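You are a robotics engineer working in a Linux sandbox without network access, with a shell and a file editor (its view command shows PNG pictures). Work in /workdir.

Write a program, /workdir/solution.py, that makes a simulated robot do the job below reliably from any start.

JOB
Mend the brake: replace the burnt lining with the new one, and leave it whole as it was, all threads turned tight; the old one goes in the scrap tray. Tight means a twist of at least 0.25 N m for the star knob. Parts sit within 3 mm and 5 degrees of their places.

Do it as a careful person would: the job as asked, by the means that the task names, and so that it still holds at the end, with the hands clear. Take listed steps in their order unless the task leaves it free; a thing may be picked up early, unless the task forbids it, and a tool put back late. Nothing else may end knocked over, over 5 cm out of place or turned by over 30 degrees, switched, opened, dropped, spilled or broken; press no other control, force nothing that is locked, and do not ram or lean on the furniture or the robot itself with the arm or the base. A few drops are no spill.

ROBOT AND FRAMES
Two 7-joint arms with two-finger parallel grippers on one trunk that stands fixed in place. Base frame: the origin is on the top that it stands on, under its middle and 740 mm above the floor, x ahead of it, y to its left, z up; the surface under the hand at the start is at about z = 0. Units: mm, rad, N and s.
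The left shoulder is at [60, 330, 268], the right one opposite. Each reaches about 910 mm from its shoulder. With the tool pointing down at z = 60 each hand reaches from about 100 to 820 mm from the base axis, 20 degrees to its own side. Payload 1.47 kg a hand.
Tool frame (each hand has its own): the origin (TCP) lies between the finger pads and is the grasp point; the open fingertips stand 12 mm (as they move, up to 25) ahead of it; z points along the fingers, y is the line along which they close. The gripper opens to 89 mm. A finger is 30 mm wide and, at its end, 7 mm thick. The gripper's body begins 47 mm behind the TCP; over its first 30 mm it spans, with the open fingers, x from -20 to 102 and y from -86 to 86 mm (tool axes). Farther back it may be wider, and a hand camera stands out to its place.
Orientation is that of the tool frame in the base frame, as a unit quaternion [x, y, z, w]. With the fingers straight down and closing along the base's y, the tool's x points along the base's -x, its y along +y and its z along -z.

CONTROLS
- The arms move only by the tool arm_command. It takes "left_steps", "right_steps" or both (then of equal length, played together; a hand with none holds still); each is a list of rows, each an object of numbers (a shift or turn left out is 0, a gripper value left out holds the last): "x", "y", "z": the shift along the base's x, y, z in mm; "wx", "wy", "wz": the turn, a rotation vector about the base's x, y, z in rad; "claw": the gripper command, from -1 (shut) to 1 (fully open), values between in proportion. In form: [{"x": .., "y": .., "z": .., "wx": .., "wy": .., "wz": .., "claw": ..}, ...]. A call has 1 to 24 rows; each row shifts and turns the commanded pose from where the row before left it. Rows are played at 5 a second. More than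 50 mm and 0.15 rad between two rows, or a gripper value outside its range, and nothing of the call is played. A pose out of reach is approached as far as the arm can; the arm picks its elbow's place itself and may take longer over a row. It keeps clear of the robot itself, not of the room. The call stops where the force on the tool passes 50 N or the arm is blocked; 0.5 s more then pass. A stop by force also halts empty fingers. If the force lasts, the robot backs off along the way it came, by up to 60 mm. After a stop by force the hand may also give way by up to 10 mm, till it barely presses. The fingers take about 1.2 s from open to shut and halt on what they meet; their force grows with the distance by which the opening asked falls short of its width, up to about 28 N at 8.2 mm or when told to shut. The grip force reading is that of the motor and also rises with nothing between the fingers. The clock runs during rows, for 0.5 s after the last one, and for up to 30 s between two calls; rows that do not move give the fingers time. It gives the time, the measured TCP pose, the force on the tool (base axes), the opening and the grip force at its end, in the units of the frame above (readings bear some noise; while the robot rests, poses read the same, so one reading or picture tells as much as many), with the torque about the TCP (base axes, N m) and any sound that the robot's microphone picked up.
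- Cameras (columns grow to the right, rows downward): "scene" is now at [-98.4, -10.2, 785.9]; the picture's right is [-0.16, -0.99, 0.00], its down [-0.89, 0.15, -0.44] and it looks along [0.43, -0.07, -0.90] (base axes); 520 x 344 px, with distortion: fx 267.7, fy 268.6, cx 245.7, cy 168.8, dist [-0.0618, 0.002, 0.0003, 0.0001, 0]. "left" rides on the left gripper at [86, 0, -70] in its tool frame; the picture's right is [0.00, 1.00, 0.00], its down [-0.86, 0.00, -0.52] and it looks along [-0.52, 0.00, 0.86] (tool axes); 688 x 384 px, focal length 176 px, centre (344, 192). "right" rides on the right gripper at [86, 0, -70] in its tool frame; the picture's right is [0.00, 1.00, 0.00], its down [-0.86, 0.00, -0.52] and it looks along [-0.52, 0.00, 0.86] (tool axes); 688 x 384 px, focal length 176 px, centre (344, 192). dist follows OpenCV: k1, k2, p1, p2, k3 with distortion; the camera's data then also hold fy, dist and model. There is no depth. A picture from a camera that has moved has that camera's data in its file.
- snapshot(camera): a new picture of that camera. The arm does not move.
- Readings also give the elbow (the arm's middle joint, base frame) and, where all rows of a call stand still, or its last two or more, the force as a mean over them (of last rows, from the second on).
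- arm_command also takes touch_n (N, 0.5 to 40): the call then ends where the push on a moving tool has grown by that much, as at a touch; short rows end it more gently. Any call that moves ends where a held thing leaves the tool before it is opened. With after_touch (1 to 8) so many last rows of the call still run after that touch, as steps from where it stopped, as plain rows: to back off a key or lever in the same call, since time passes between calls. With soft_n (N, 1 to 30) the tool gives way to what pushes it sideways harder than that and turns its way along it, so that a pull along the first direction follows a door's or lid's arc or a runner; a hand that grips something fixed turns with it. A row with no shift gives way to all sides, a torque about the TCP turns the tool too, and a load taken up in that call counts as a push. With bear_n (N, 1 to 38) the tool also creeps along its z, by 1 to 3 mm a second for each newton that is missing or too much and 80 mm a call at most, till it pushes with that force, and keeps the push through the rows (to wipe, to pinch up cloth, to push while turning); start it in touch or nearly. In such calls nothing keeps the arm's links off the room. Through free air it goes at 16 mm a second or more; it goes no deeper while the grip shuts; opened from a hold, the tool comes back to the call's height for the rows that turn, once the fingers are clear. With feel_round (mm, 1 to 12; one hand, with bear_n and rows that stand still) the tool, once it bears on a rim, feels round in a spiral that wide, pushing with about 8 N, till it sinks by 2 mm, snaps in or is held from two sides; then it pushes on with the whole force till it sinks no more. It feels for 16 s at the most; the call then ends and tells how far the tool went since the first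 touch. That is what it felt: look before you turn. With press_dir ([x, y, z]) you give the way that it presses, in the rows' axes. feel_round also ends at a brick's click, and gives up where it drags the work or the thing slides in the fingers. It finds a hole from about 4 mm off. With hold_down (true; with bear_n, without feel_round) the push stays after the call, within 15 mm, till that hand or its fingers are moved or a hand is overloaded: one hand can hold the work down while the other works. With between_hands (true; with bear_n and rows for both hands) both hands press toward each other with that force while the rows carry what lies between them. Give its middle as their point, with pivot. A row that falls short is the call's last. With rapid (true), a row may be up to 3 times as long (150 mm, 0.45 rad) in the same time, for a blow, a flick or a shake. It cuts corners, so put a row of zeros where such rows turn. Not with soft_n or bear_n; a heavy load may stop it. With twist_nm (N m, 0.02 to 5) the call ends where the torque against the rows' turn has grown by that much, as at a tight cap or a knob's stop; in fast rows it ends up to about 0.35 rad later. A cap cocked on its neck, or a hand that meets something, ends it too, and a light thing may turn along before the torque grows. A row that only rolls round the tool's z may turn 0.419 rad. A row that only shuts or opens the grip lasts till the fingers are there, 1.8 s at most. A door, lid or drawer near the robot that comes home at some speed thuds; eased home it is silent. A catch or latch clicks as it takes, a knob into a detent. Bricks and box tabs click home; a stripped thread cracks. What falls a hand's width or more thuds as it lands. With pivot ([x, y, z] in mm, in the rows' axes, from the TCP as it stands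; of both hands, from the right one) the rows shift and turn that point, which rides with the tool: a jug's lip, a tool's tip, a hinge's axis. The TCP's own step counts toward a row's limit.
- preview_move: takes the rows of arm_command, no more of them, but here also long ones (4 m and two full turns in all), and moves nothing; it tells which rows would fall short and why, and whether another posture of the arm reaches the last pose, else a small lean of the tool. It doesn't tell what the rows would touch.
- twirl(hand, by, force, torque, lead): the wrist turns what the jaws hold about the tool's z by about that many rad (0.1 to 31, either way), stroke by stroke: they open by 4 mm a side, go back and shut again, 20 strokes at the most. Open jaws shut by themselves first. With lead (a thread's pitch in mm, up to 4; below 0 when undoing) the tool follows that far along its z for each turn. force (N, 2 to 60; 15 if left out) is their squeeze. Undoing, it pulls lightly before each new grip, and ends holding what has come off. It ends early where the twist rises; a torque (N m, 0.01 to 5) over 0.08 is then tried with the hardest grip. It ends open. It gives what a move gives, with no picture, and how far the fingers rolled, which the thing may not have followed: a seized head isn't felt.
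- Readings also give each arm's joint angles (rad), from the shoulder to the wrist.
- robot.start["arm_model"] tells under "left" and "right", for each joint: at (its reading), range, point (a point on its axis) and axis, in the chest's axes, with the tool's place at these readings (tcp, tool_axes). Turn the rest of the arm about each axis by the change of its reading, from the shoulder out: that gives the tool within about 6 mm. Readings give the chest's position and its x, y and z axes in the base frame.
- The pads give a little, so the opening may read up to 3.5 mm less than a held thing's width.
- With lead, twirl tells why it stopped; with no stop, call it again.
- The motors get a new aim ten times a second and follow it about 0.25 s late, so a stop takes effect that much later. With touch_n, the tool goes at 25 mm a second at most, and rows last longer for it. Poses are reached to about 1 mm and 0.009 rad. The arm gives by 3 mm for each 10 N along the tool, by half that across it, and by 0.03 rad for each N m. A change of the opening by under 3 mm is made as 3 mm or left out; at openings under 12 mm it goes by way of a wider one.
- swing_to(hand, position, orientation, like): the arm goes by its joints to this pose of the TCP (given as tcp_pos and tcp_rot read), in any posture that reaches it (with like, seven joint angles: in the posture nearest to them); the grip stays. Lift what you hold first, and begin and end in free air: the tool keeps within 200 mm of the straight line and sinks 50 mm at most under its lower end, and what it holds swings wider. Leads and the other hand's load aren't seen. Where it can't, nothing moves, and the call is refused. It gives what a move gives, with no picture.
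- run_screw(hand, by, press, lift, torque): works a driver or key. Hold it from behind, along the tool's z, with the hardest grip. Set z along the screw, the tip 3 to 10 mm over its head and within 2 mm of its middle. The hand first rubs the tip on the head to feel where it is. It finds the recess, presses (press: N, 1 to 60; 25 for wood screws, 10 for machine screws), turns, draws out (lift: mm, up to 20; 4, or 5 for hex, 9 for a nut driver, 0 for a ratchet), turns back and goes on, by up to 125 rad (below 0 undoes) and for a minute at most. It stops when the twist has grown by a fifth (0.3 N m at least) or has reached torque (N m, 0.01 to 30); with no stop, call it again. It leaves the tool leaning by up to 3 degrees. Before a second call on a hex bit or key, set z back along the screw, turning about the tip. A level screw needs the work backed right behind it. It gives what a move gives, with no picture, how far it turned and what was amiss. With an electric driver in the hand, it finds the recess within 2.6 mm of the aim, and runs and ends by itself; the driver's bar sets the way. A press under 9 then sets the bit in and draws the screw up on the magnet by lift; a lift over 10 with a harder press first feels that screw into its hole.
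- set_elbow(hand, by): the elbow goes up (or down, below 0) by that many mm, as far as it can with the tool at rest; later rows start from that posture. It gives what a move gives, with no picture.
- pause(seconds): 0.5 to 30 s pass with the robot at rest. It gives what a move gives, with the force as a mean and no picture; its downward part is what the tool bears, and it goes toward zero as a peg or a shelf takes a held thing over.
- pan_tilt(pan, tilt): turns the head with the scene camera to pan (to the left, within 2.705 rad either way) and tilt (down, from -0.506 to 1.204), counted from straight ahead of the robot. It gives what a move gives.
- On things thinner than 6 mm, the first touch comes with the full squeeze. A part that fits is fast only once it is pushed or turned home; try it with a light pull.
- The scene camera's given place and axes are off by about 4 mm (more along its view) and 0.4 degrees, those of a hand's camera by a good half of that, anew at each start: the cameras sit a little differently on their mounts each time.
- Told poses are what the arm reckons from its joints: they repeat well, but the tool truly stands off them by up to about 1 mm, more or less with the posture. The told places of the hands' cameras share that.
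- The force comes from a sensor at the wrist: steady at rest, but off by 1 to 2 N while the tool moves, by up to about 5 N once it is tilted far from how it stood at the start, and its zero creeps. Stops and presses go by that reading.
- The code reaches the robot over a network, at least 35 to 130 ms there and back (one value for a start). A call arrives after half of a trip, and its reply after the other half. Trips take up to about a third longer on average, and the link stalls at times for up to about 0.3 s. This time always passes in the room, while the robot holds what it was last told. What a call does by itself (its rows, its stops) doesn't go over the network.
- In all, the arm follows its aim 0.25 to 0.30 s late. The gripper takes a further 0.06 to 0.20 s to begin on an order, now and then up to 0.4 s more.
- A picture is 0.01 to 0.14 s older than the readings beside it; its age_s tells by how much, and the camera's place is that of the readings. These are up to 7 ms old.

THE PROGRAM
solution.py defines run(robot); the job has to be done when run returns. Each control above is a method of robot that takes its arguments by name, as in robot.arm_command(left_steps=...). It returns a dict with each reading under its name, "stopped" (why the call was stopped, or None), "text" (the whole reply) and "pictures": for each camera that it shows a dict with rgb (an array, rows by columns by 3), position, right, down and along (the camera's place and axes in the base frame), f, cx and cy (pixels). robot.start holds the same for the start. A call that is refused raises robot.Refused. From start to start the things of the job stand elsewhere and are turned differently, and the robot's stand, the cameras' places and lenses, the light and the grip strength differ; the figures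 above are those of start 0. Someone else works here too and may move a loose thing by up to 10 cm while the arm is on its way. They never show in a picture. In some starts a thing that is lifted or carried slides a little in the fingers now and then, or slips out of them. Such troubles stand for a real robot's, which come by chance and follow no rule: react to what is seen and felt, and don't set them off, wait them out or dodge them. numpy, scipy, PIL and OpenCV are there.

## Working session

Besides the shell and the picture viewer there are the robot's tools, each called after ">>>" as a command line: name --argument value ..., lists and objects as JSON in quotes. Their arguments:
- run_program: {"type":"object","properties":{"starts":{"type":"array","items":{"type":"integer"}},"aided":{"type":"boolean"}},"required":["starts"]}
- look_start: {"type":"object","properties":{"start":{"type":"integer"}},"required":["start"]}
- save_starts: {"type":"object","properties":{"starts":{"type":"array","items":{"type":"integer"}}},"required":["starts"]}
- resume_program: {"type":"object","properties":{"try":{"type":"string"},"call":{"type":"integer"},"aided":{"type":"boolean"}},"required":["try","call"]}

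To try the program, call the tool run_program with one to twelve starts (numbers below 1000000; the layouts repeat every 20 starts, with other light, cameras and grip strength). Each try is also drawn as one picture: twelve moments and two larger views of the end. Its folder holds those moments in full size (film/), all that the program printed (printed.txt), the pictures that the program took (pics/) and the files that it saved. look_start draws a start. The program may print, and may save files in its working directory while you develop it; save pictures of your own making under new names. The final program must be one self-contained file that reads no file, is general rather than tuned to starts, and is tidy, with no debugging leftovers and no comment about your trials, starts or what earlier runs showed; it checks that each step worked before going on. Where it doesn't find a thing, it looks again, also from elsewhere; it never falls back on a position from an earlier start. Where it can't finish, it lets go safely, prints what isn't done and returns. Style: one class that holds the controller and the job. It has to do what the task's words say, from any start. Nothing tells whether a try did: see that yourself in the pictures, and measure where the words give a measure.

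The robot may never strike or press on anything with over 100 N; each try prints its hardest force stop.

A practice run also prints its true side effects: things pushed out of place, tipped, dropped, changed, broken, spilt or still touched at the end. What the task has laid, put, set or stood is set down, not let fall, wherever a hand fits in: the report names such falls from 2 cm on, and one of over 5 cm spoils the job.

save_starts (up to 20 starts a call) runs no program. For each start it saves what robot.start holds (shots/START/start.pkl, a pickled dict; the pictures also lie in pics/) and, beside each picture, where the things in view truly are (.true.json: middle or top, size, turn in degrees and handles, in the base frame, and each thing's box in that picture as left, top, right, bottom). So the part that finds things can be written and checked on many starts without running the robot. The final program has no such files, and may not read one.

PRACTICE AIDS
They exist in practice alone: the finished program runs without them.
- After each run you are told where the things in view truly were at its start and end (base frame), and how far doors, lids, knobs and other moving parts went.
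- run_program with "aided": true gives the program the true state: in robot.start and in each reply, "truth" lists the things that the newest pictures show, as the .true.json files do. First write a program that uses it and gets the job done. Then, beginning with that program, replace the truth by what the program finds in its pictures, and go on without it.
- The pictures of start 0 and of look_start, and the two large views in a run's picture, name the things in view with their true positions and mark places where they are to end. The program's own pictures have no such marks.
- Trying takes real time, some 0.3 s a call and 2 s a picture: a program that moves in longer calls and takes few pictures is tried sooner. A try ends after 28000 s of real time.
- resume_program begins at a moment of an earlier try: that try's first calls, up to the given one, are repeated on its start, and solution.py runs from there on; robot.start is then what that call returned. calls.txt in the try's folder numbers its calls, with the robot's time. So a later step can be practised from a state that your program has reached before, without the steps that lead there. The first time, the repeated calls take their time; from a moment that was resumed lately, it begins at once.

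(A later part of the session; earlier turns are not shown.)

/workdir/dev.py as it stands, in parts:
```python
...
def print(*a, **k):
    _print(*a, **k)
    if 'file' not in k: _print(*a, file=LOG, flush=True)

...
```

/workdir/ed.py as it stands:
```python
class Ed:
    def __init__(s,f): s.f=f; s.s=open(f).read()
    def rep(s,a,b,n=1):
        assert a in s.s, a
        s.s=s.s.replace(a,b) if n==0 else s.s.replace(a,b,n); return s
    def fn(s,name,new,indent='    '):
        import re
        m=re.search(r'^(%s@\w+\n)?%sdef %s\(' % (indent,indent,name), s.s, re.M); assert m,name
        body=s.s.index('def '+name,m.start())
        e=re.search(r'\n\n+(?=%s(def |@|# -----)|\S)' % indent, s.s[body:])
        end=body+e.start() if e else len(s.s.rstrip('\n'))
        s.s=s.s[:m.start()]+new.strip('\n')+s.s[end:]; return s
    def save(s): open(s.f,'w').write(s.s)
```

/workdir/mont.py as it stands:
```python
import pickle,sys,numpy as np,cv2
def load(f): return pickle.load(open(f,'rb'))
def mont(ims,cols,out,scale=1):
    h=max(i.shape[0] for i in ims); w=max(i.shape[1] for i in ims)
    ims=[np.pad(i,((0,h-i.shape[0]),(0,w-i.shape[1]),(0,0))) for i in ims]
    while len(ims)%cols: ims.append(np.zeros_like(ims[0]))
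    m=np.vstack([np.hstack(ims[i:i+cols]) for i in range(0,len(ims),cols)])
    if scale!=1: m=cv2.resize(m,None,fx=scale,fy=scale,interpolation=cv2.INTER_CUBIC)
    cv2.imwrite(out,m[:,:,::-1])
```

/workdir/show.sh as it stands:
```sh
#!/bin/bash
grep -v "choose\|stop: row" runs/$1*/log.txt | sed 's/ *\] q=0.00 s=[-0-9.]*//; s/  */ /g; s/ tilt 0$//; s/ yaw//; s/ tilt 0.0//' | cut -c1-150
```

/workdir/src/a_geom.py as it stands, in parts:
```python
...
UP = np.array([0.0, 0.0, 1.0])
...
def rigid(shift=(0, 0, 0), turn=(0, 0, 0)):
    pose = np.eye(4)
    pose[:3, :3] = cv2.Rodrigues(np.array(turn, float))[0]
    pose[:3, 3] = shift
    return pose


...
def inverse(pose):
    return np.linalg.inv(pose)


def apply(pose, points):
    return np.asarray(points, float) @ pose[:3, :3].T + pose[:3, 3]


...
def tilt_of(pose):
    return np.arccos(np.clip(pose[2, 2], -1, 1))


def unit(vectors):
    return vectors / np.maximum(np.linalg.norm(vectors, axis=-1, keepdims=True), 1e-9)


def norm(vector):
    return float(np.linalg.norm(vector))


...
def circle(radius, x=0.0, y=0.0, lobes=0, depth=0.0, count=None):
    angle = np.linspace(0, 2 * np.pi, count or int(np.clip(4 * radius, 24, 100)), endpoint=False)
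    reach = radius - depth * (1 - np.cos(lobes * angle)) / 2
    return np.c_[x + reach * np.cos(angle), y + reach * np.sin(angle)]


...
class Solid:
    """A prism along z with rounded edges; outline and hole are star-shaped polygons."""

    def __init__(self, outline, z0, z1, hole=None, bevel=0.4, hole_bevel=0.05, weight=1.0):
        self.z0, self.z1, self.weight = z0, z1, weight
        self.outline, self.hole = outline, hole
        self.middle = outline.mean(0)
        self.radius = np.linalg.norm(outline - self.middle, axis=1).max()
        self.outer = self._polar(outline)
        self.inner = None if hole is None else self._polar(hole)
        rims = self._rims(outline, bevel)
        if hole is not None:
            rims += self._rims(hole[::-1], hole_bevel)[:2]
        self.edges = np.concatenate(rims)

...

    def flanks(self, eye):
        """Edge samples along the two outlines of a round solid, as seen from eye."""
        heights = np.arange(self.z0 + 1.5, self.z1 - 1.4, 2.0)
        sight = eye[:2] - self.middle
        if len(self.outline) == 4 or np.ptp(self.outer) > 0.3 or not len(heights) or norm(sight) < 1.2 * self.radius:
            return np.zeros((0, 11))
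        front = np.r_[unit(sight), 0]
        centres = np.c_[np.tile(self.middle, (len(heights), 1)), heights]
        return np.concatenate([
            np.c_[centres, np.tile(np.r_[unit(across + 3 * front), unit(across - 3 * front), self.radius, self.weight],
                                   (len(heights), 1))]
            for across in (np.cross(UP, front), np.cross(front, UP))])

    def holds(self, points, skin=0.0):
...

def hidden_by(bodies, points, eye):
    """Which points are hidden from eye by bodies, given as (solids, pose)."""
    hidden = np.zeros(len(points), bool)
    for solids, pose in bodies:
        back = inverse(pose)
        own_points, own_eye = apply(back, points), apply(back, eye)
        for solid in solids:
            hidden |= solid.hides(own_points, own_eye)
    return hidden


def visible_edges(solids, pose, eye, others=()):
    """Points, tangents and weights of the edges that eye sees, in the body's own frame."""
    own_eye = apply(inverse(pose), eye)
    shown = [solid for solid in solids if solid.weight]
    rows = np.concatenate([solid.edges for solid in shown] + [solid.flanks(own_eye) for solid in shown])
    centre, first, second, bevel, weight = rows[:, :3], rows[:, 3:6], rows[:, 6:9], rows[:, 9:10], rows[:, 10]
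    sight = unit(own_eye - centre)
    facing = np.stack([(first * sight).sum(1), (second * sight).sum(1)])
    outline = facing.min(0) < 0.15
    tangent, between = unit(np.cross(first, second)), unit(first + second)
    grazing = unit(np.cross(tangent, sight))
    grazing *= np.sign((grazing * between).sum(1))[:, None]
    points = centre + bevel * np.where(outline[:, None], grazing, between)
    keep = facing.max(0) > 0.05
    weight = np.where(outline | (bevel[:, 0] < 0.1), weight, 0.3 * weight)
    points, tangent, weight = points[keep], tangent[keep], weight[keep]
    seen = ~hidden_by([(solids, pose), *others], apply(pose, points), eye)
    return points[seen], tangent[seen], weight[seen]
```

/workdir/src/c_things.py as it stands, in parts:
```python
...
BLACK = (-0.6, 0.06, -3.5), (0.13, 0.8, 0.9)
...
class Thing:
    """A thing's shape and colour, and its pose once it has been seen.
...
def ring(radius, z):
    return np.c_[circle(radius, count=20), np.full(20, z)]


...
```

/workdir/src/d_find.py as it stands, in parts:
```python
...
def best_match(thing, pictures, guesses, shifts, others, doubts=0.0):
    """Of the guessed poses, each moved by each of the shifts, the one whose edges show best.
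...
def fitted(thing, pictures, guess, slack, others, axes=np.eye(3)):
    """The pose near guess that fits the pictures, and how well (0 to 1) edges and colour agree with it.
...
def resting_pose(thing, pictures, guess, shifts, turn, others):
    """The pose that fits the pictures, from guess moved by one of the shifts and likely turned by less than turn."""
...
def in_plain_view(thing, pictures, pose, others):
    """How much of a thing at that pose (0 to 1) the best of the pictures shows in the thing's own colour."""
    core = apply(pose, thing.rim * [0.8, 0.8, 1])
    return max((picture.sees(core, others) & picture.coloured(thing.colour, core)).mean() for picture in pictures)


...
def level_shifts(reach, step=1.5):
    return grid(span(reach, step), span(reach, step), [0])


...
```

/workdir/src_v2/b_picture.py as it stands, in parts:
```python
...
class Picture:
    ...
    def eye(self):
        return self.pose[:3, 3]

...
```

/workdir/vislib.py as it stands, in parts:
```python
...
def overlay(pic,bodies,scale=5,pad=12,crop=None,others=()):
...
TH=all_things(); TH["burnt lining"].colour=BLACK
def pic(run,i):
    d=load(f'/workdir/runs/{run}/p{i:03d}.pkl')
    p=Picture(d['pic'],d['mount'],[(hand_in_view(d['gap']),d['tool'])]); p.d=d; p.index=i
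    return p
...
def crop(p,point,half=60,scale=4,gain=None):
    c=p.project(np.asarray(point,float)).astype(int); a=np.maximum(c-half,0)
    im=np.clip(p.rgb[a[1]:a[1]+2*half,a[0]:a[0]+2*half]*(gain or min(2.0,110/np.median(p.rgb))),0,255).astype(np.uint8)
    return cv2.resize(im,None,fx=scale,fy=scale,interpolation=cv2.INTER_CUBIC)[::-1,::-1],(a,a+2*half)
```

>>> run_program --starts '[41,47,49,46]' --aided true

```text
start 41: the program ran to its end; ended at 416 s after 229 calls; force stops 0; side effects: none; picture: runs/031_start41/film.png
truly, at the start (base frame, mm): lining middle [279.0, 207.0, 6.0], turned 61.0 degrees; brake disc middle [310.0, 50.0, 58.0], turned -90.0 degrees; lining middle [322.0, 50.0, 69.0], turned -90.0 degrees; spring plate middle [310.0, 50.0, 91.0], turned -90.0 degrees; star knob middle [310.0, 50.0, 119.0], turned -90.0 degrees; burnt lining middle [322.0, 50.0, 46.0], turned -90.0 degrees; scrap top [454.0, -218.0, 4.0], turned -73.0 degrees; brake leaflet middle [642.0, 112.0, 133.0], turned -104.0 degrees; scrap tray middle [454.0, -218.0, 13.0], turned -73.0 degrees
truly, at the end (base frame, mm): lining middle [279.0, 207.0, 6.0], turned 61.0 degrees; brake disc middle [310.0, 50.0, 58.0], turned -90.0 degrees; lining middle [322.0, 50.0, 70.0], turned -90.0 degrees; spring plate middle [200.0, -38.0, 16.0], turned -89.0 degrees; star knob middle [447.0, 38.0, 23.0], turned -2.0 degrees; burnt lining middle [322.0, 50.0, 46.0], turned -90.0 degrees; scrap top [454.0, -218.0, 4.0], turned -73.0 degrees; brake leaflet middle [642.0, 112.0, 133.0], turned -104.0 degrees; scrap tray middle [454.0, -218.0, 13.0], turned -73.0 degrees
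DROP star knob [278.2  40.6 178.1] [([66.0, -39.0, 12.0], 180)]
  found [ 66.99 -39.62  23.99] 180
Trying again: the fingers met something on the way to the star knob.
Trying again: the star knob is not where it was put.

    ~~~~~~~~~~~~~~~^^^^^^
  File "solution.py", line 1508, in method
    return getattr(BrakeMender, name)(self, *a, **k)
           ~~~~~~~~~~~~~~~~~~~~~~~~~~^^^^^^^^^^^^^^^
  File "solution.py", line 1039, in take_stock
    self.search(thing, pictures)
    ~~~~~~~~~~~^^^^^^^^^^^^^^^^^
  File "solution.py", line 1508, in method
    return getattr(BrakeMender, name)(self, *a, **k)
           ~~~~~~~~~~~~~~~~~~~~~~~~~~^^^^^^^^^^^^^^^
  File "solution.py", line 1019, in search
    raise Hopeless(f"the {thing.name} is nowhere to be seen")
<run_path>.Hopeless: the star knob is nowhere to be seen

pictures 47 cpu 106

start 47: the program ran to its end; ended at 385 s after 198 calls; force stops 0; side effects: none; picture: runs/031_start47/film.png
truly, at the start (base frame, mm): lining middle [283.0, 294.0, 6.0], turned -123.0 degrees; brake disc middle [310.0, 50.0, 58.0], turned -90.0 degrees; lining middle [322.0, 50.0, 69.0], turned -90.0 degrees; spring plate middle [310.0, 50.0, 91.0], turned -90.0 degrees; star knob middle [310.0, 50.0, 119.0], turned -90.0 degrees; burnt lining middle [322.0, 50.0, 46.0], turned -90.0 degrees; scrap top [301.0, -167.0, 4.0], turned -109.0 degrees; scrap tray middle [301.0, -167.0, 13.0], turned -109.0 degrees; brake leaflet middle [560.0, 54.0, 133.0], turned -98.0 degrees
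truly, at the end (base frame, mm): lining middle [283.0, 294.0, 6.0], turned -123.0 degrees; brake disc middle [310.0, 50.0, 58.0], turned -90.0 degrees; lining middle [322.0, 50.0, 70.0], turned -90.0 degrees; spring plate middle [199.0, -40.0, 16.0], turned -88.0 degrees; star knob middle [320.0, 189.0, 23.0], turned 145.0 degrees; burnt lining middle [322.0, 50.0, 46.0], turned -90.0 degrees; scrap top [301.0, -167.0, 4.0], turned -109.0 degrees; brake leaflet middle [560.0, 54.0, 133.0], turned -98.0 degrees; scrap tray middle [301.0, -167.0, 13.0], turned -109.0 degrees
DROP star knob [293.6  40.7 178.5] [([336.0, 186.0, 12.0], 180)]
  found [336.6  184.78  23.99] 180
Trying again: the star knob is not where it was put.

    ~~~~~~~~~~~~~~~^^^^^^
  File "solution.py", line 1508, in method
    return getattr(BrakeMender, name)(self, *a, **k)
           ~~~~~~~~~~~~~~~~~~~~~~~~~~^^^^^^^^^^^^^^^
  File "solution.py", line 1039, in take_stock
    self.search(thing, pictures)
    ~~~~~~~~~~~^^^^^^^^^^^^^^^^^
  File "solution.py", line 1508, in method
    return getattr(BrakeMender, name)(self, *a, **k)
           ~~~~~~~~~~~~~~~~~~~~~~~~~~^^^^^^^^^^^^^^^
  File "solution.py", line 1019, in search
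    raise Hopeless(f"the {thing.name} is nowhere to be seen")
<run_path>.Hopeless: the star knob is nowhere to be seen

pictures 38 cpu 112

start 49: the program ran to its end; ended at 434 s after 217 calls; force stops 0; side effects: none; picture: runs/031_start49/film.png
truly, at the start (base frame, mm): lining middle [307.0, 268.0, 6.0], turned 83.0 degrees; brake disc middle [310.0, 100.0, 58.0], turned -90.0 degrees; lining middle [322.0, 100.0, 69.0], turned -90.0 degrees; spring plate middle [310.0, 100.0, 91.0], turned -90.0 degrees; star knob middle [310.0, 100.0, 119.0], turned -90.0 degrees; burnt lining middle [322.0, 100.0, 46.0], turned -90.0 degrees; scrap top [226.0, -163.0, 4.0], turned -123.0 degrees; brake leaflet middle [556.0, 127.0, 133.0], turned -92.0 degrees; scrap tray middle [226.0, -163.0, 13.0], turned -123.0 degrees
truly, at the end (base frame, mm): lining middle [307.0, 268.0, 6.0], turned 83.0 degrees; brake disc middle [310.0, 100.0, 58.0], turned -90.0 degrees; lining middle [321.0, 100.0, 70.0], turned -90.0 degrees; spring plate middle [201.0, 11.0, 16.0], turned -91.0 degrees; star knob middle [370.0, -39.0, 23.0], turned -116.0 degrees; burnt lining middle [321.0, 100.0, 46.0], turned -90.0 degrees; scrap top [226.0, -163.0, 4.0], turned -123.0 degrees; brake leaflet middle [556.0, 127.0, 133.0], turned -92.0 degrees; scrap tray middle [226.0, -163.0, 13.0], turned -123.0 degrees
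DROP star knob [307.4  80.6 177.9] [([259.0, -65.0, 12.0], 180)]
  found [259.58 -64.25  23.98] 180
Trying again: the star knob is not where it was put.

    ~~~~~~~~~~~~~~~^^^^^^
  File "solution.py", line 1508, in method
    return getattr(BrakeMender, name)(self, *a, **k)
           ~~~~~~~~~~~~~~~~~~~~~~~~~~^^^^^^^^^^^^^^^
  File "solution.py", line 1039, in take_stock
    self.search(thing, pictures)
    ~~~~~~~~~~~^^^^^^^^^^^^^^^^^
  File "solution.py", line 1508, in method
    return getattr(BrakeMender, name)(self, *a, **k)
           ~~~~~~~~~~~~~~~~~~~~~~~~~~^^^^^^^^^^^^^^^
  File "solution.py", line 1019, in search
    raise Hopeless(f"the {thing.name} is nowhere to be seen")
<run_path>.Hopeless: the star knob is nowhere to be seen

pictures 44 cpu 124

start 46: the program ran to its end; ended at 466 s after 229 calls; force stops 0; side effects: none; picture: runs/031_start46/film.png
truly, at the start (base frame, mm): lining middle [406.0, 141.0, 6.0], turned -40.0 degrees; brake disc middle [260.0, 0.0, 58.0], turned -90.0 degrees; lining middle [272.0, 0.0, 69.0], turned -90.0 degrees; spring plate middle [260.0, 0.0, 91.0], turned -90.0 degrees; star knob middle [260.0, 0.0, 119.0], turned -90.0 degrees; burnt lining middle [272.0, 0.0, 46.0], turned -90.0 degrees; scrap top [227.0, -278.0, 4.0], turned -80.0 degrees; scrap tray middle [227.0, -278.0, 13.0], turned -80.0 degrees; brake leaflet middle [616.0, -17.0, 133.0], turned -89.0 degrees
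truly, at the end (base frame, mm): lining middle [406.0, 141.0, 6.0], turned -40.0 degrees; brake disc middle [260.0, 0.0, 58.0], turned -90.0 degrees; lining middle [271.0, -1.0, 70.0], turned -90.0 degrees; spring plate middle [254.0, -132.0, 16.0], turned -90.0 degrees; star knob middle [252.0, 123.0, 23.0], turned 151.0 degrees; burnt lining middle [272.0, 0.0, 46.0], turned -90.0 degrees; scrap top [227.0, -278.0, 4.0], turned -80.0 degrees; brake leaflet middle [616.0, -17.0, 133.0], turned -89.0 degrees; scrap tray middle [227.0, -278.0, 13.0], turned -80.0 degrees
DROP star knob [233.7  -9.3 178.8] [([162.0, 198.0, 12.0], 180)]
  found [161.71 197.91  24.  ] 180
Trying again: the star knob is not where it was put.
Trying again: the star knob is not where it was.

    ~~~~~~~~~~~~~~~^^^^^^
  File "solution.py", line 1508, in method
    return getattr(BrakeMender, name)(self, *a, **k)
           ~~~~~~~~~~~~~~~~~~~~~~~~~~^^^^^^^^^^^^^^^
  File "solution.py", line 1039, in take_stock
    self.search(thing, pictures)
    ~~~~~~~~~~~^^^^^^^^^^^^^^^^^
  File "solution.py", line 1508, in method
    return getattr(BrakeMender, name)(self, *a, **k)
           ~~~~~~~~~~~~~~~~~~~~~~~~~~^^^^^^^^^^^^^^^
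  File "solution.py", line 1019, in search
    raise Hopeless(f"the {thing.name} is nowhere to be seen")
<run_path>.Hopeless: the star knob is nowhere to be seen

pictures 49 cpu 142
```

```bash
cd /workdir && for s in 47 49; do echo == $s; ./show.sh 031_start$s | grep -A200 "found" | grep -v "TAKE_STOCK" | head -34 | cut -c1-135; done
```

```text
== 47
 found [336.6 184.78 23.99] 180
 276.7 TAKE star knob
 283.0 confirm star knob [25] q=0.66 s=-0.0 [336.1 185.4 24. ] -1.2 tilt 180.0 | err [ 0.1 -0.6 24. ] 24.9 tilt 180
 290.4 PARK star knob
 295.3 gauge star knob [26] q=0.61 s=-0.1 [309.6 181.5 67.3] -32.5 tilt 92.9 | err [ -6.4 -10.5 11.3] -10.3 tilt 93
 299.9 down star knob [ [310.1 181.8 23.1] -32.6 tilt 92.8 | err [ -6.9 -10.2 11.6] -10.4 tilt 93 F [0.5, -0.1, 0.6] T [-0.06, 0.0, -0.
 302.1 confirm star knob [27] q=0.35 s=0.0 [313.9 181.7 23. ] -48.5 | err [-6.1 -7.3 12. ] 25.1 tilt 90
Trying again: the star knob is not where it was put.
 310.7 confirm new lining [28, 29] q=0.87 s=0.2 [273.9 299.5 -0. ] -33.0 | err [ 0.5 -0.8 -0. ] 0.0
 310.7 confirm star knob [28, 29] q=0.29 s=-0.0 [317. 177.6 23. ] -8.6 | err [ -3. -11.4 12. ] 13.5 tilt 90
 310.7 SEARCH star knob
 310.7 sighting star knob [28, 29] q=0.41 s=0.0 [ 483.4 -163.4 18.4] 2.0 tilt 65.4 | err [ 163.4 -352.4 7.4] 24.2 tilt 90
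 333.8 sighting star knob [30, 31, 32] q=0.69 s=0.0 [261.2 72.9 80.6] -152.8 tilt 103.2 | err [ -58.8 -116.1 69.6] 23.6 tilt 90
 333.8 sighting star knob [30, 31, 32] q=0.43 s=0.0 [329.4 200.3 7.3] -4.6 tilt 30.7 | err [ 9.4 11.3 -3.7] 17.6 tilt 90
 333.8 sighting star knob [30, 31, 32] q=0.36 s=0.0 [207.9 -28.9 47.7] -93.0 tilt 151.1 | err [-112.1 -217.9 36.7] -19.4 tilt 90
 363.9 sighting star knob [33, 34] q=0.51 s=-0.0 [254.1 70.1 35.4] -53.0 tilt 87.1 | err [ -65.9 -118.9 24.4] 20.5 tilt 90
 372.3 sighting star knob [35, 36] q=0.45 s=-0.0 [313.6 181.7 16.2] -23.7 tilt 69.1 | err [-6.4 -7.3 5.2] -1.6 tilt 90
 384.9 sighting star knob [37, 38] q=0.40 s=-0.0 [260.6 80.1 34.9] -33.5 tilt 86.9 | err [ -59.4 -108.9 23.9] -11.3 tilt 90
 384.9 sighting star knob [37, 38] q=0.39 s=-0.0 [344. 47. 102.9] 118.5 tilt 169.4 | err [ 24. -142. 91.9] -13.7 tilt 90

 ~~~~~~~~~~~~~~~^^^^^^
 File "solution.py", line 1508, in method
 return getattr(BrakeMender, name)(self, *a, **k)
 ~~~~~~~~~~~~~~~~~~~~~~~~~~^^^^^^^^^^^^^^^
 File "solution.py", line 1039, in take_stock
 self.search(thing, pictures)
 ~~~~~~~~~~~^^^^^^^^^^^^^^^^^
 File "solution.py", line 1508, in method
 return getattr(BrakeMender, name)(self, *a, **k)
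 ~~~~~~~~~~~~~~~~~~~~~~~~~~^^^^^^^^^^^^^^^
 File "solution.py", line 1019, in search
 raise Hopeless(f"the {thing.name} is nowhere to be seen")
<run_path>.Hopeless: the star knob is nowhere to be seen

== 49
 found [259.58 -64.25 23.98] 180
 273.8 TAKE star knob
 279.3 confirm star knob [25] q=0.53 s=0.1 [258.4 -64.3 24. ] -17.9 tilt 180.0 | err [-0.6 0.7 24. ] 25.2 tilt 180
 286.7 PARK star knob
 294.1 gauge star knob [26] q=0.57 s=0.0 [359.9 -31.9 67.3] 65.8 tilt 93.1 | err [-11.1 6.1 12.3] -10.0 tilt 93
 298.8 down star knob [ [360.5 -33. 23.4] 65.0 tilt 92.8 | err [-10.5 6. 11.9] -10.8 tilt 93 F [0.8, -0.6, 0.8] T [0.01, 0.01, 0.02]
 301.0 confirm star knob [27] q=0.26 s=0.0 [360.1 -37.8 22.9] 63.5 | err [-9.9 1.2 11.9] -13.4 tilt 90
Trying again: the star knob is not where it was put.
 309.4 confirm star knob [28, 29] q=0.25 s=0.0 [360.8 -37.5 22.9] 61.6 | err [-9.2 1.5 11.9] -15.2 tilt 90
 309.4 SEARCH star knob
 309.4 sighting star knob [28, 29] q=0.52 s=0.0 [343.2 123.1 24.4] -10.2 tilt 59.1 | err [-26.8 162.1 13.4] 15.8 tilt 90
 309.4 sighting star knob [28, 29] q=0.38 s=0.0 [388.6 -49. 22.8] 65.8 tilt 90.0 | err [ 18.6 -10. 11.8] -11.1 tilt 90
 343.8 sighting star knob [32, 33, 34] q=0.48 s=0.0 [259.1 93.1 58.7] -86.0 tilt 91.5 | err [-110.9 132.1 47.7] -8.5 tilt 90
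 343.8 sighting star knob [32, 33, 34] q=0.47 s=0.0 [257.7 82.9 65. ] 167.9 tilt 104.6 | err [-112.3 121.9 54. ] -11.8 tilt 90
 343.8 sighting star knob [32, 33, 34] q=0.36 s=0.0 [376.9 -41.9 0. ] 20.0 | err [ 6.9 -2.9 -11. ] -5.4 tilt 90
 377.3 sighting star knob [35, 36] q=0.38 s=-0.0 [262.3 71.1 45.9] 60.5 tilt 88.0 | err [-107.7 110.1 34.9] -16.4 tilt 90
 391.6 sighting star knob [37, 38] q=0.54 s=0.0 [303.5 168.7 35.2] 0.3 tilt 89.5 | err [-66.5 207.7 24.2] -25.1 tilt 90
 391.6 sighting star knob [37, 38] q=0.45 s=0.0 [221.8 -2.4 39.1] -28.2 tilt 35.4 | err [-148.2 36.6 28.1] -2.2 tilt 90
 391.6 sighting star knob [37, 38] q=0.44 s=0.0 [339.9 168.7 35.2] -0.3 tilt 89.6 | err [-30.1 207.7 24.2] 25.7 tilt 90
 391.6 sighting star knob [37, 38] q=0.37 s=0.0 [377.3 -43.3 0. ] -30.0 | err [ 7.3 -4.3 -11. ] -4.0 tilt 90
 391.6 sighting star knob [37, 38] q=0.35 s=0.0 [303.9 151.5 89.9] 87.9 tilt 149.4 | err [-66.1 190.5 78.9] 11.0 tilt 90

 ~~~~~~~~~~~~~~~^^^^^^
 File "solution.py", line 1508, in method
 return getattr(BrakeMender, name)(self, *a, **k)
 ~~~~~~~~~~~~~~~~~~~~~~~~~~^^^^^^^^^^^^^^^
 File "solution.py", line 1039, in take_stock
 self.search(thing, pictures)
 ~~~~~~~~~~~^^^^^^^^^^^^^^^^^
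 File "solution.py", line 1508, in method
 return getattr(BrakeMender, name)(self, *a, **k)
 ~~~~~~~~~~~~~~~~~~~~~~~~~~^^^^^^^^^^^^^^^
 File "solution.py", line 1019, in search
 raise Hopeless(f"the {thing.name} is nowhere to be seen")
```

```bash
cd /workdir && cat > tmp/t7.py <<'E'
import sys
sys.path.insert(0,'/workdir')
from vislib import *
th=TH['star knob']
ims=[]
for r,ids,c,yaw in [('031_start47',(28,29,35,36),(320,189,23),None),('031_start49',(27,28,29,33),(370,-39,23),None)]:
    ps=[pic(r,i) for i in ids]
    others=[(TH[k].solids,T) for k,T in ps[0].d['poses'].items() if k!='star knob' and T is not None]
    G=[]
    for way in np.arange(0,6.28,0.1):
        A=rigid(turn=np.pi/2*np.array([np.cos(way),np.sin(way),0]))
        A[:3,3]=np.array(c)-12*A[:3,2]; G.append(A)
    g=best_match(th,ps,G,level_shifts(2,1),others)
    T,q=resting_pose(th,ps,g,level_shifts(1.5),np.pi,others)
    print(r,T[:3,3],T[:3,2],np.degrees(tilt_of(T)),q,in_plain_view(th,ps,T,others))
    for p in ps:
        a=crop(p,c,35,4); ims.append(cv2.resize(np.ascontiguousarray(a[0]),(280,280)))
    for p in ps:
        a=crop(p,c,35,4); ims.append(cv2.resize(np.ascontiguousarray(overlay(p,[(th.solids,T)],4,crop=a[1])),(280,280)))
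cv2.imwrite('tmp/v.png',np.vstack([np.hstack(ims[i:i+4]) for i in range(0,16,4)])[...,::-1])
E
python3 tmp/t7.py
```

```text
031_start47 [313.87 178.07  22.21] [0.56 0.83 0.  ] 89.75046851490386 0.32221546945221 0.8076923076923077
031_start49 [359.36 -33.25  21.64] [ 0.89 -0.45  0.01] 89.28247656509961 0.3786141411579024 0.6923076923076923
```

View /workdir/tmp/v.png

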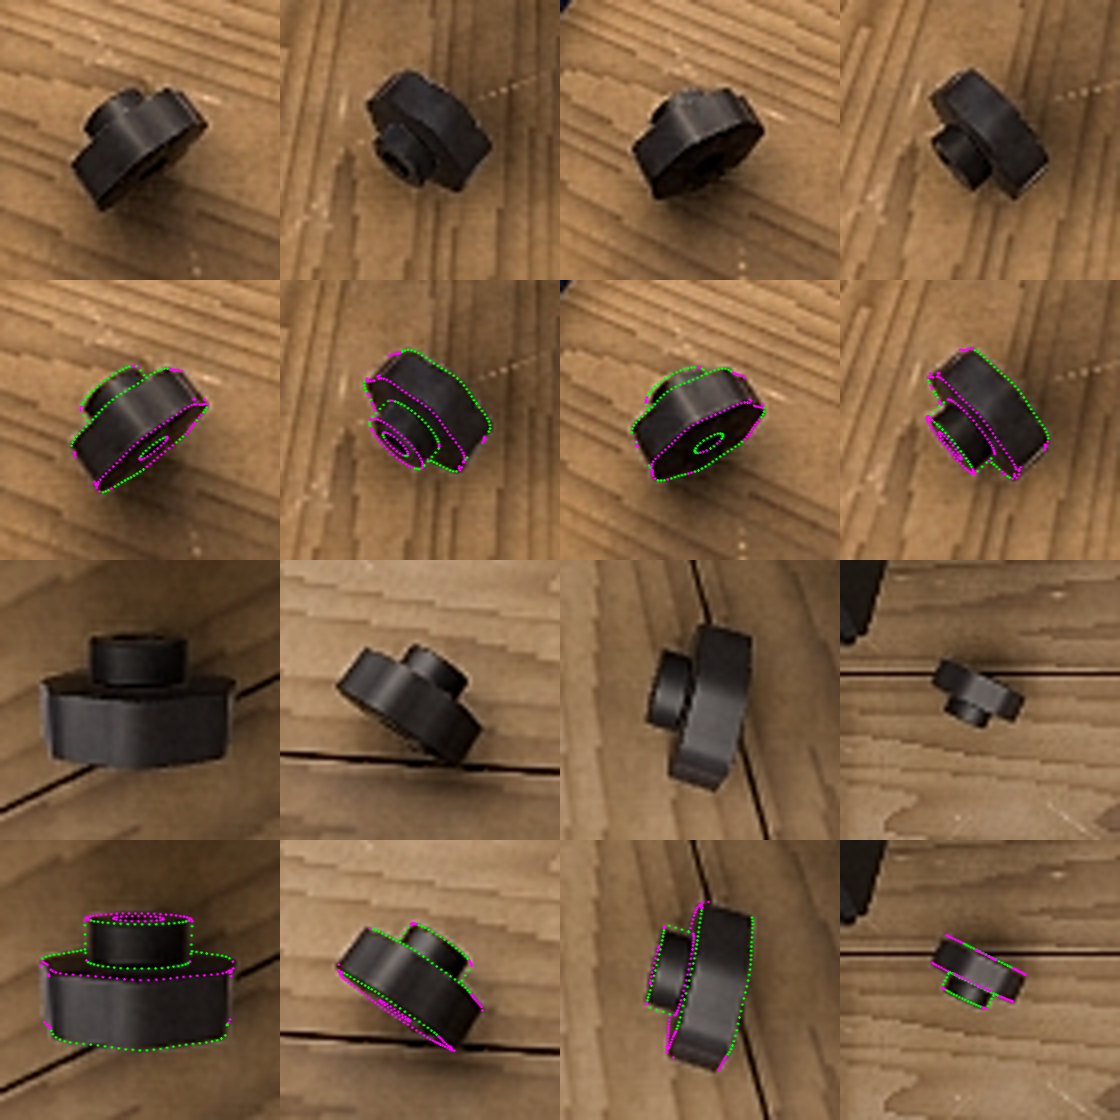

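```bash
cd /workdir && python3 - <<'E'
from vislib import *
ims=[]
for r,i,c in [('031_start49',27,(370,-39,23)),('031_start47',27,(320,189,23)),('031_start49',29,(370,-39,23))]:
    p=pic(r,i); a,(lo,hi)=crop(p,c,32,7,gain=2.2); ims.append(np.ascontiguousarray(a))
    print(p.eye,[t for t in p.d['truth'] if t['name']=='star knob'])
cv2.imwrite('tmp/v.png',np.hstack(ims)[...,::-1])
E
```

```text
[342.69 -25.69 187.24] [{'name': 'star knob', 'centre': [370.0, -39.0, 23.0], 'size': [46.0, 46.0, 24.0], 'yaw': -116.0, 'tilt': 90, 'foot_top_z': [-8.0, 54.0]}]
[299.01 163.18 187.66] [{'name': 'star knob', 'centre': [320.0, 189.0, 23.0], 'size': [46.0, 46.0, 24.0], 'yaw': 145.0, 'tilt': 90, 'foot_top_z': [-5.0, 51.0]}]
[327.35 -68.08 246.08] [{'name': 'star knob', 'centre': [370.0, -39.0, 23.0], 'size': [46.0, 46.0, 24.0], 'yaw': -116.0, 'tilt': 90, 'foot_top_z': [-8.0, 54.0]}]
```

View /workdir/tmp/v.png

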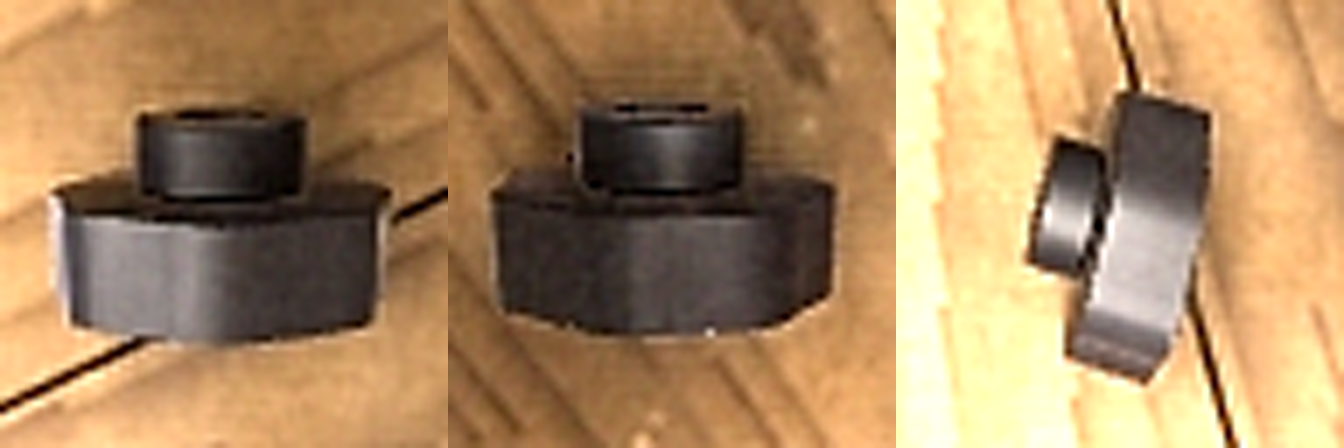

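```bash
cd /workdir && python3 - <<'E'
from ed import Ed
e=Ed('src/a_geom.py')
e.fn('flanks','''
    def flanks(self, eye):
        """Edge samples along the two outlines of a roundish solid, as seen from eye."""
        heights = np.arange(self.z0 + 1.5, self.z1 - 1.4, 2.0)
        sight = eye[:2] - self.middle
        if len(self.outline) == 4 or not len(heights) or norm(sight) < 1.2 * self.radius:
            return np.zeros((0, 11))
        front, rows = np.r_[unit(sight), 0], []
        for across in np.cross(UP, front), np.cross(front, UP):
            corner = self.outline[(unit(self.outline - eye[:2]) @ across[:2]).argmax()]
            rows += [np.r_[corner, z, unit(across + 3 * front), unit(across - 3 * front), 0, self.weight] for z in heights]
        return np.array(rows)
''')
e.fn('visible_edges','''
def visible_edges(solids, pose, eye, others=()):
    """Points, tangents and weights of the edges that eye sees, in the body's own frame."""
    own_eye = apply(inverse(pose), eye)
    shown = [solid for solid in solids if solid.weight]
    rows = np.concatenate([solid.edges for solid in shown] + [solid.flanks(own_eye) for solid in shown])
    centre, first, second, bevel, weight = rows[:, :3], rows[:, 3:6], rows[:, 6:9], rows[:, 9:10], rows[:, 10]
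    sight = unit(own_eye - centre)
    facing = np.stack([(first * sight).sum(1), (second * sight).sum(1)])
    outline = facing.min(0) < 0.15
    tangent, between = unit(np.cross(first, second)), unit(first + second)
    grazing = unit(np.cross(tangent, sight))
    grazing *= np.sign((grazing * between).sum(1))[:, None]
    points = centre + bevel * np.where(outline[:, None], grazing, between)
    keep = facing.max(0) > 0.05
    if shown[0].dull:
        outline &= ~hidden_by([(solids, np.eye(4))], points + 0.5 * grazing - 60 * sight, own_eye)
    weight = np.where(outline | (bevel[:, 0] < 0.1), weight, (DULL if shown[0].dull else 0.3) * weight)
    points, tangent, weight = points[keep], tangent[keep], weight[keep]
    seen = ~hidden_by([(solids, pose), *others], apply(pose, points), eye)
    return points[seen], tangent[seen], weight[seen]
''','')
e.rep("bevel=0.4, hole_bevel=0.05, weight=1.0):\n        self.z0, self.z1, self.weight = z0, z1, weight","bevel=0.4, hole_bevel=0.05, weight=1.0, dull=False):\n        self.z0, self.z1, self.weight, self.dull = z0, z1, weight, dull")
e.rep("def hidden_by(","DULL = 0.15\n\n\ndef hidden_by(")
e.save()
E
cat > tmp/t8.py <<'E'
import sys,itertools
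sys.path.insert(0,'/workdir')
import vislib
from vislib import *
def knob(R=23,depth=1.87,z0=9,bev=1.45,rb=12,bb=0.4,dull=True,hb=0.05,rh=5.6):
    solids=[Solid(circle(R,lobes=7,depth=depth,count=84),z0,24,circle(rh),bev,hb,dull=dull),Solid(circle(rb),0,z0,circle(rh),bb,0.2)]
    return Thing("star knob", solids, ring(14, 24), BLACK, 2 * np.pi / 7, (9, 24), 107)
def start(c,tilt,ps,others,th):
    G=[]
    for way in (np.arange(0,6.28,0.1) if 0<tilt<180 else [0]):
        A=rigid(turn=np.radians(tilt)*np.array([np.cos(way),np.sin(way),0]))
        A[:3,3]=np.array(c)-12*A[:3,2]; G.append(A)
    return best_match(th,ps,G,level_shifts(2,1),others)
CASES=[('031_start47',(28,29),(320,189,23),90),('031_start47',(27,),(320,189,23),90),('031_start49',(28,29),(370,-39,23),90),('031_start49',(27,),(370,-39,23),90),
('030_start41',(28,29),(122,7,12),180),('031_start49',(25,),(259,-65,12),180),('030_start46',(28,29),(473,113,16),37),('030_start49',(23,24),(327,-24,12),0),('030_start49',(25,),(310,100,119),None),
('030_start49',(39,),(309,-32,12),0),('028_start46',(13,),(260,0,119),0),('028_start10',(13,),(310,50,119),0),('028_start44',(4,5,6,7,8),(310,50,119),0),('028_start38',(48,),(327,283,12),0)]
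DATA=[]
for r,ids,c,tilt in CASES:
    if tilt is None: continue
    ps=[pic(r,i) for i in ids]
    others=[(TH[k].solids,T) for k,T in ps[0].d['poses'].items() if k!='star knob' and T is not None and k in TH]
    if ids[0]==4:
        m=pic(r,13).d['mount']
        for p in ps: p.pose=p.told@m
    th=knob(); g=start(c,tilt,ps,others,th)
    DATA.append((ps,others,resting_pose(th,ps,g,level_shifts(1.5),np.pi,others)[0],tilt))
def score(kw):
    th=knob(**kw); qs=[];ss=[]
    for ps,others,g,tilt in DATA:
        qs.append(fitted(th,ps,g,(3,3,0.5,0.2,0.2,0.5) if 0<tilt<180 else (3,3,0.1,0.003,0.003,0.5),others)[1]); ss.append(fitted.size*100)
    return kw,np.array(qs),np.array(ss)
if __name__=='__main__':
    from multiprocessing import Pool
    L=[dict(dull=False),dict()]+[dict(R=R,depth=d,z0=10,bev=b,rb=11,bb=0.8,hb=hb) for (R,b) in ((23,1.45),(23,0.8),(22.7,0.8),(22.7,0.2),(22.4,0.2),(23,0.2)) for d in (1.87,) for hb in (0.05,0.2)]
    with Pool(2) as P:
        for kw,q,s in P.imap(score,L): print(list(kw.values()),q.round(2),round(q.mean(),3),round(s.mean(),2))
E
time python3 tmp/t8.py
```

```text
[False] [0.14 0.78 0.18 0.58 0.76 0.53 0.8  0.9  0.95 0.88 0.84 0.87 0.91] 0.701 0.03
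[] [0.15 0.79 0.15 0.64 0.91 0.61 0.83 0.91 0.95 0.9  0.86 0.89 0.94] 0.732 0.04
[23, 1.87, 10, 1.45, 11, 0.8, 0.05] [0.16 0.74 0.25 0.73 0.92 0.68 0.82 0.91 0.98 0.87 0.86 0.86 0.91] 0.747 -0.08
[23, 1.87, 10, 1.45, 11, 0.8, 0.2] [0.16 0.74 0.26 0.73 0.94 0.68 0.8  0.96 0.96 0.93 0.95 0.87 0.93] 0.763 -0.07
[23, 1.87, 10, 0.8, 11, 0.8, 0.05] [0.16 0.77 0.34 0.78 0.91 0.84 0.84 0.92 0.97 0.93 0.87 0.88 0.9 ] 0.778 0.09
[23, 1.87, 10, 0.8, 11, 0.8, 0.2] [0.16 0.77 0.34 0.78 0.93 0.84 0.82 0.96 0.98 0.96 0.95 0.89 0.9 ] 0.792 0.09
[22.7, 1.87, 10, 0.8, 11, 0.8, 0.05] [0.16 0.78 0.25 0.79 0.89 0.69 0.85 0.86 0.98 0.9  0.87 0.86 0.89] 0.752 -0.18
[22.7, 1.87, 10, 0.8, 11, 0.8, 0.2] [0.16 0.78 0.25 0.79 0.92 0.69 0.85 0.91 0.99 0.95 0.94 0.87 0.91] 0.771 -0.18
[22.7, 1.87, 10, 0.2, 11, 0.8, 0.05] [0.16 0.82 0.34 0.81 0.88 0.87 0.83 0.85 0.98 0.94 0.9  0.86 0.92] 0.781 -0.04
[22.7, 1.87, 10, 0.2, 11, 0.8, 0.2] [0.16 0.82 0.42 0.81 0.91 0.87 0.81 0.9  0.97 0.96 0.96 0.88 0.93] 0.8 -0.04
[22.4, 1.87, 10, 0.2, 11, 0.8, 0.05] [0.16 0.83 0.24 0.83 0.87 0.63 0.82 0.84 0.89 0.93 0.88 0.82 0.86] 0.737 -0.25
[22.4, 1.87, 10, 0.2, 11, 0.8, 0.2] [0.16 0.83 0.24 0.83 0.9  0.63 0.75 0.85 0.86 0.96 0.95 0.83 0.89] 0.745 -0.25
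[23, 1.87, 10, 0.2, 11, 0.8, 0.05] [0.16 0.79 0.34 0.77 0.9  0.85 0.84 0.92 1.   0.95 0.91 0.88 0.86] 0.783 0.27
[23, 1.87, 10, 0.2, 11, 0.8, 0.2] [0.16 0.79 0.35 0.77 0.92 0.85 0.81 0.95 1.   0.98 0.96 0.9  0.84] 0.79 0.26
real	0m10.708s
user	0m14.149s
sys	0m0.476s
```

```bash
cd /workdir && cat > tmp/t9.py <<'E'
import sys
sys.path.insert(0,'/workdir/tmp'); sys.path.insert(0,'/workdir')
from t8 import *
th=knob(R=22.75,z0=10,bev=0.3,rb=11,bb=0.8,hb=0.2)
ims=[]
for k in (0,2):
    ps,others,g,tilt=DATA[k]
    g1=DATA[k+1][2]
    for G in g,g1:
        T,q=fitted(th,ps,G,(3,3,0.5,0.2,0.2,0.5),others); print(G[:3,3],G[:3,2],T[:3,3],T[:3,2],q,[ [t['centre'] for t in p.d['truth'] if t['name']=='star knob'] for p in ps],[round(fitted(th,[p],T,(3,3,0.5,0.2,0.2,0.5),others)[1],2) for p in ps])
        for p in ps:
            a=crop(p,T[:3,3],30,5); ims.append(cv2.resize(np.ascontiguousarray(overlay(p,[(th.solids,T)],5,crop=a[1])),(300,300)))
cv2.imwrite('tmp/v.png',np.vstack([np.hstack(ims[i:i+4]) for i in range(0,8,4)])[...,::-1])
E
python3 tmp/t9.py
```

```text
[314.26 177.94  21.91] [0.55 0.83 0.  ] [313.49 177.91  21.95] [0.57 0.82 0.01] 0.16236786925631344 [[[320.0, 189.0, 23.0]], [[320.0, 189.0, 23.0]]] [np.float64(0.17), np.float64(0.92)]
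[313.26 177.89  22.27] [0.57 0.82 0.03] [313.41 177.91  22.24] [0.57 0.82 0.  ] 0.16328134145143675 [[[320.0, 189.0, 23.0]], [[320.0, 189.0, 23.0]]] [np.float64(0.16), np.float64(0.9)]
[359.16 -33.33  21.82] [ 0.89 -0.45  0.01] [358.77 -33.32  21.85] [ 0.89 -0.45  0.02] 0.42721515067357596 [[[370.0, -39.0, 23.0]], [[370.0, -39.0, 23.0]]] [np.float64(0.31), np.float64(0.9)]
[359.16 -32.66  22.64] [ 0.91 -0.42 -0.01] [358.68 -33.21  22.52] [ 0.9  -0.44  0.01] 0.4299265805415652 [[[370.0, -39.0, 23.0]], [[370.0, -39.0, 23.0]]] [np.float64(0.23), np.float64(0.91)]
```

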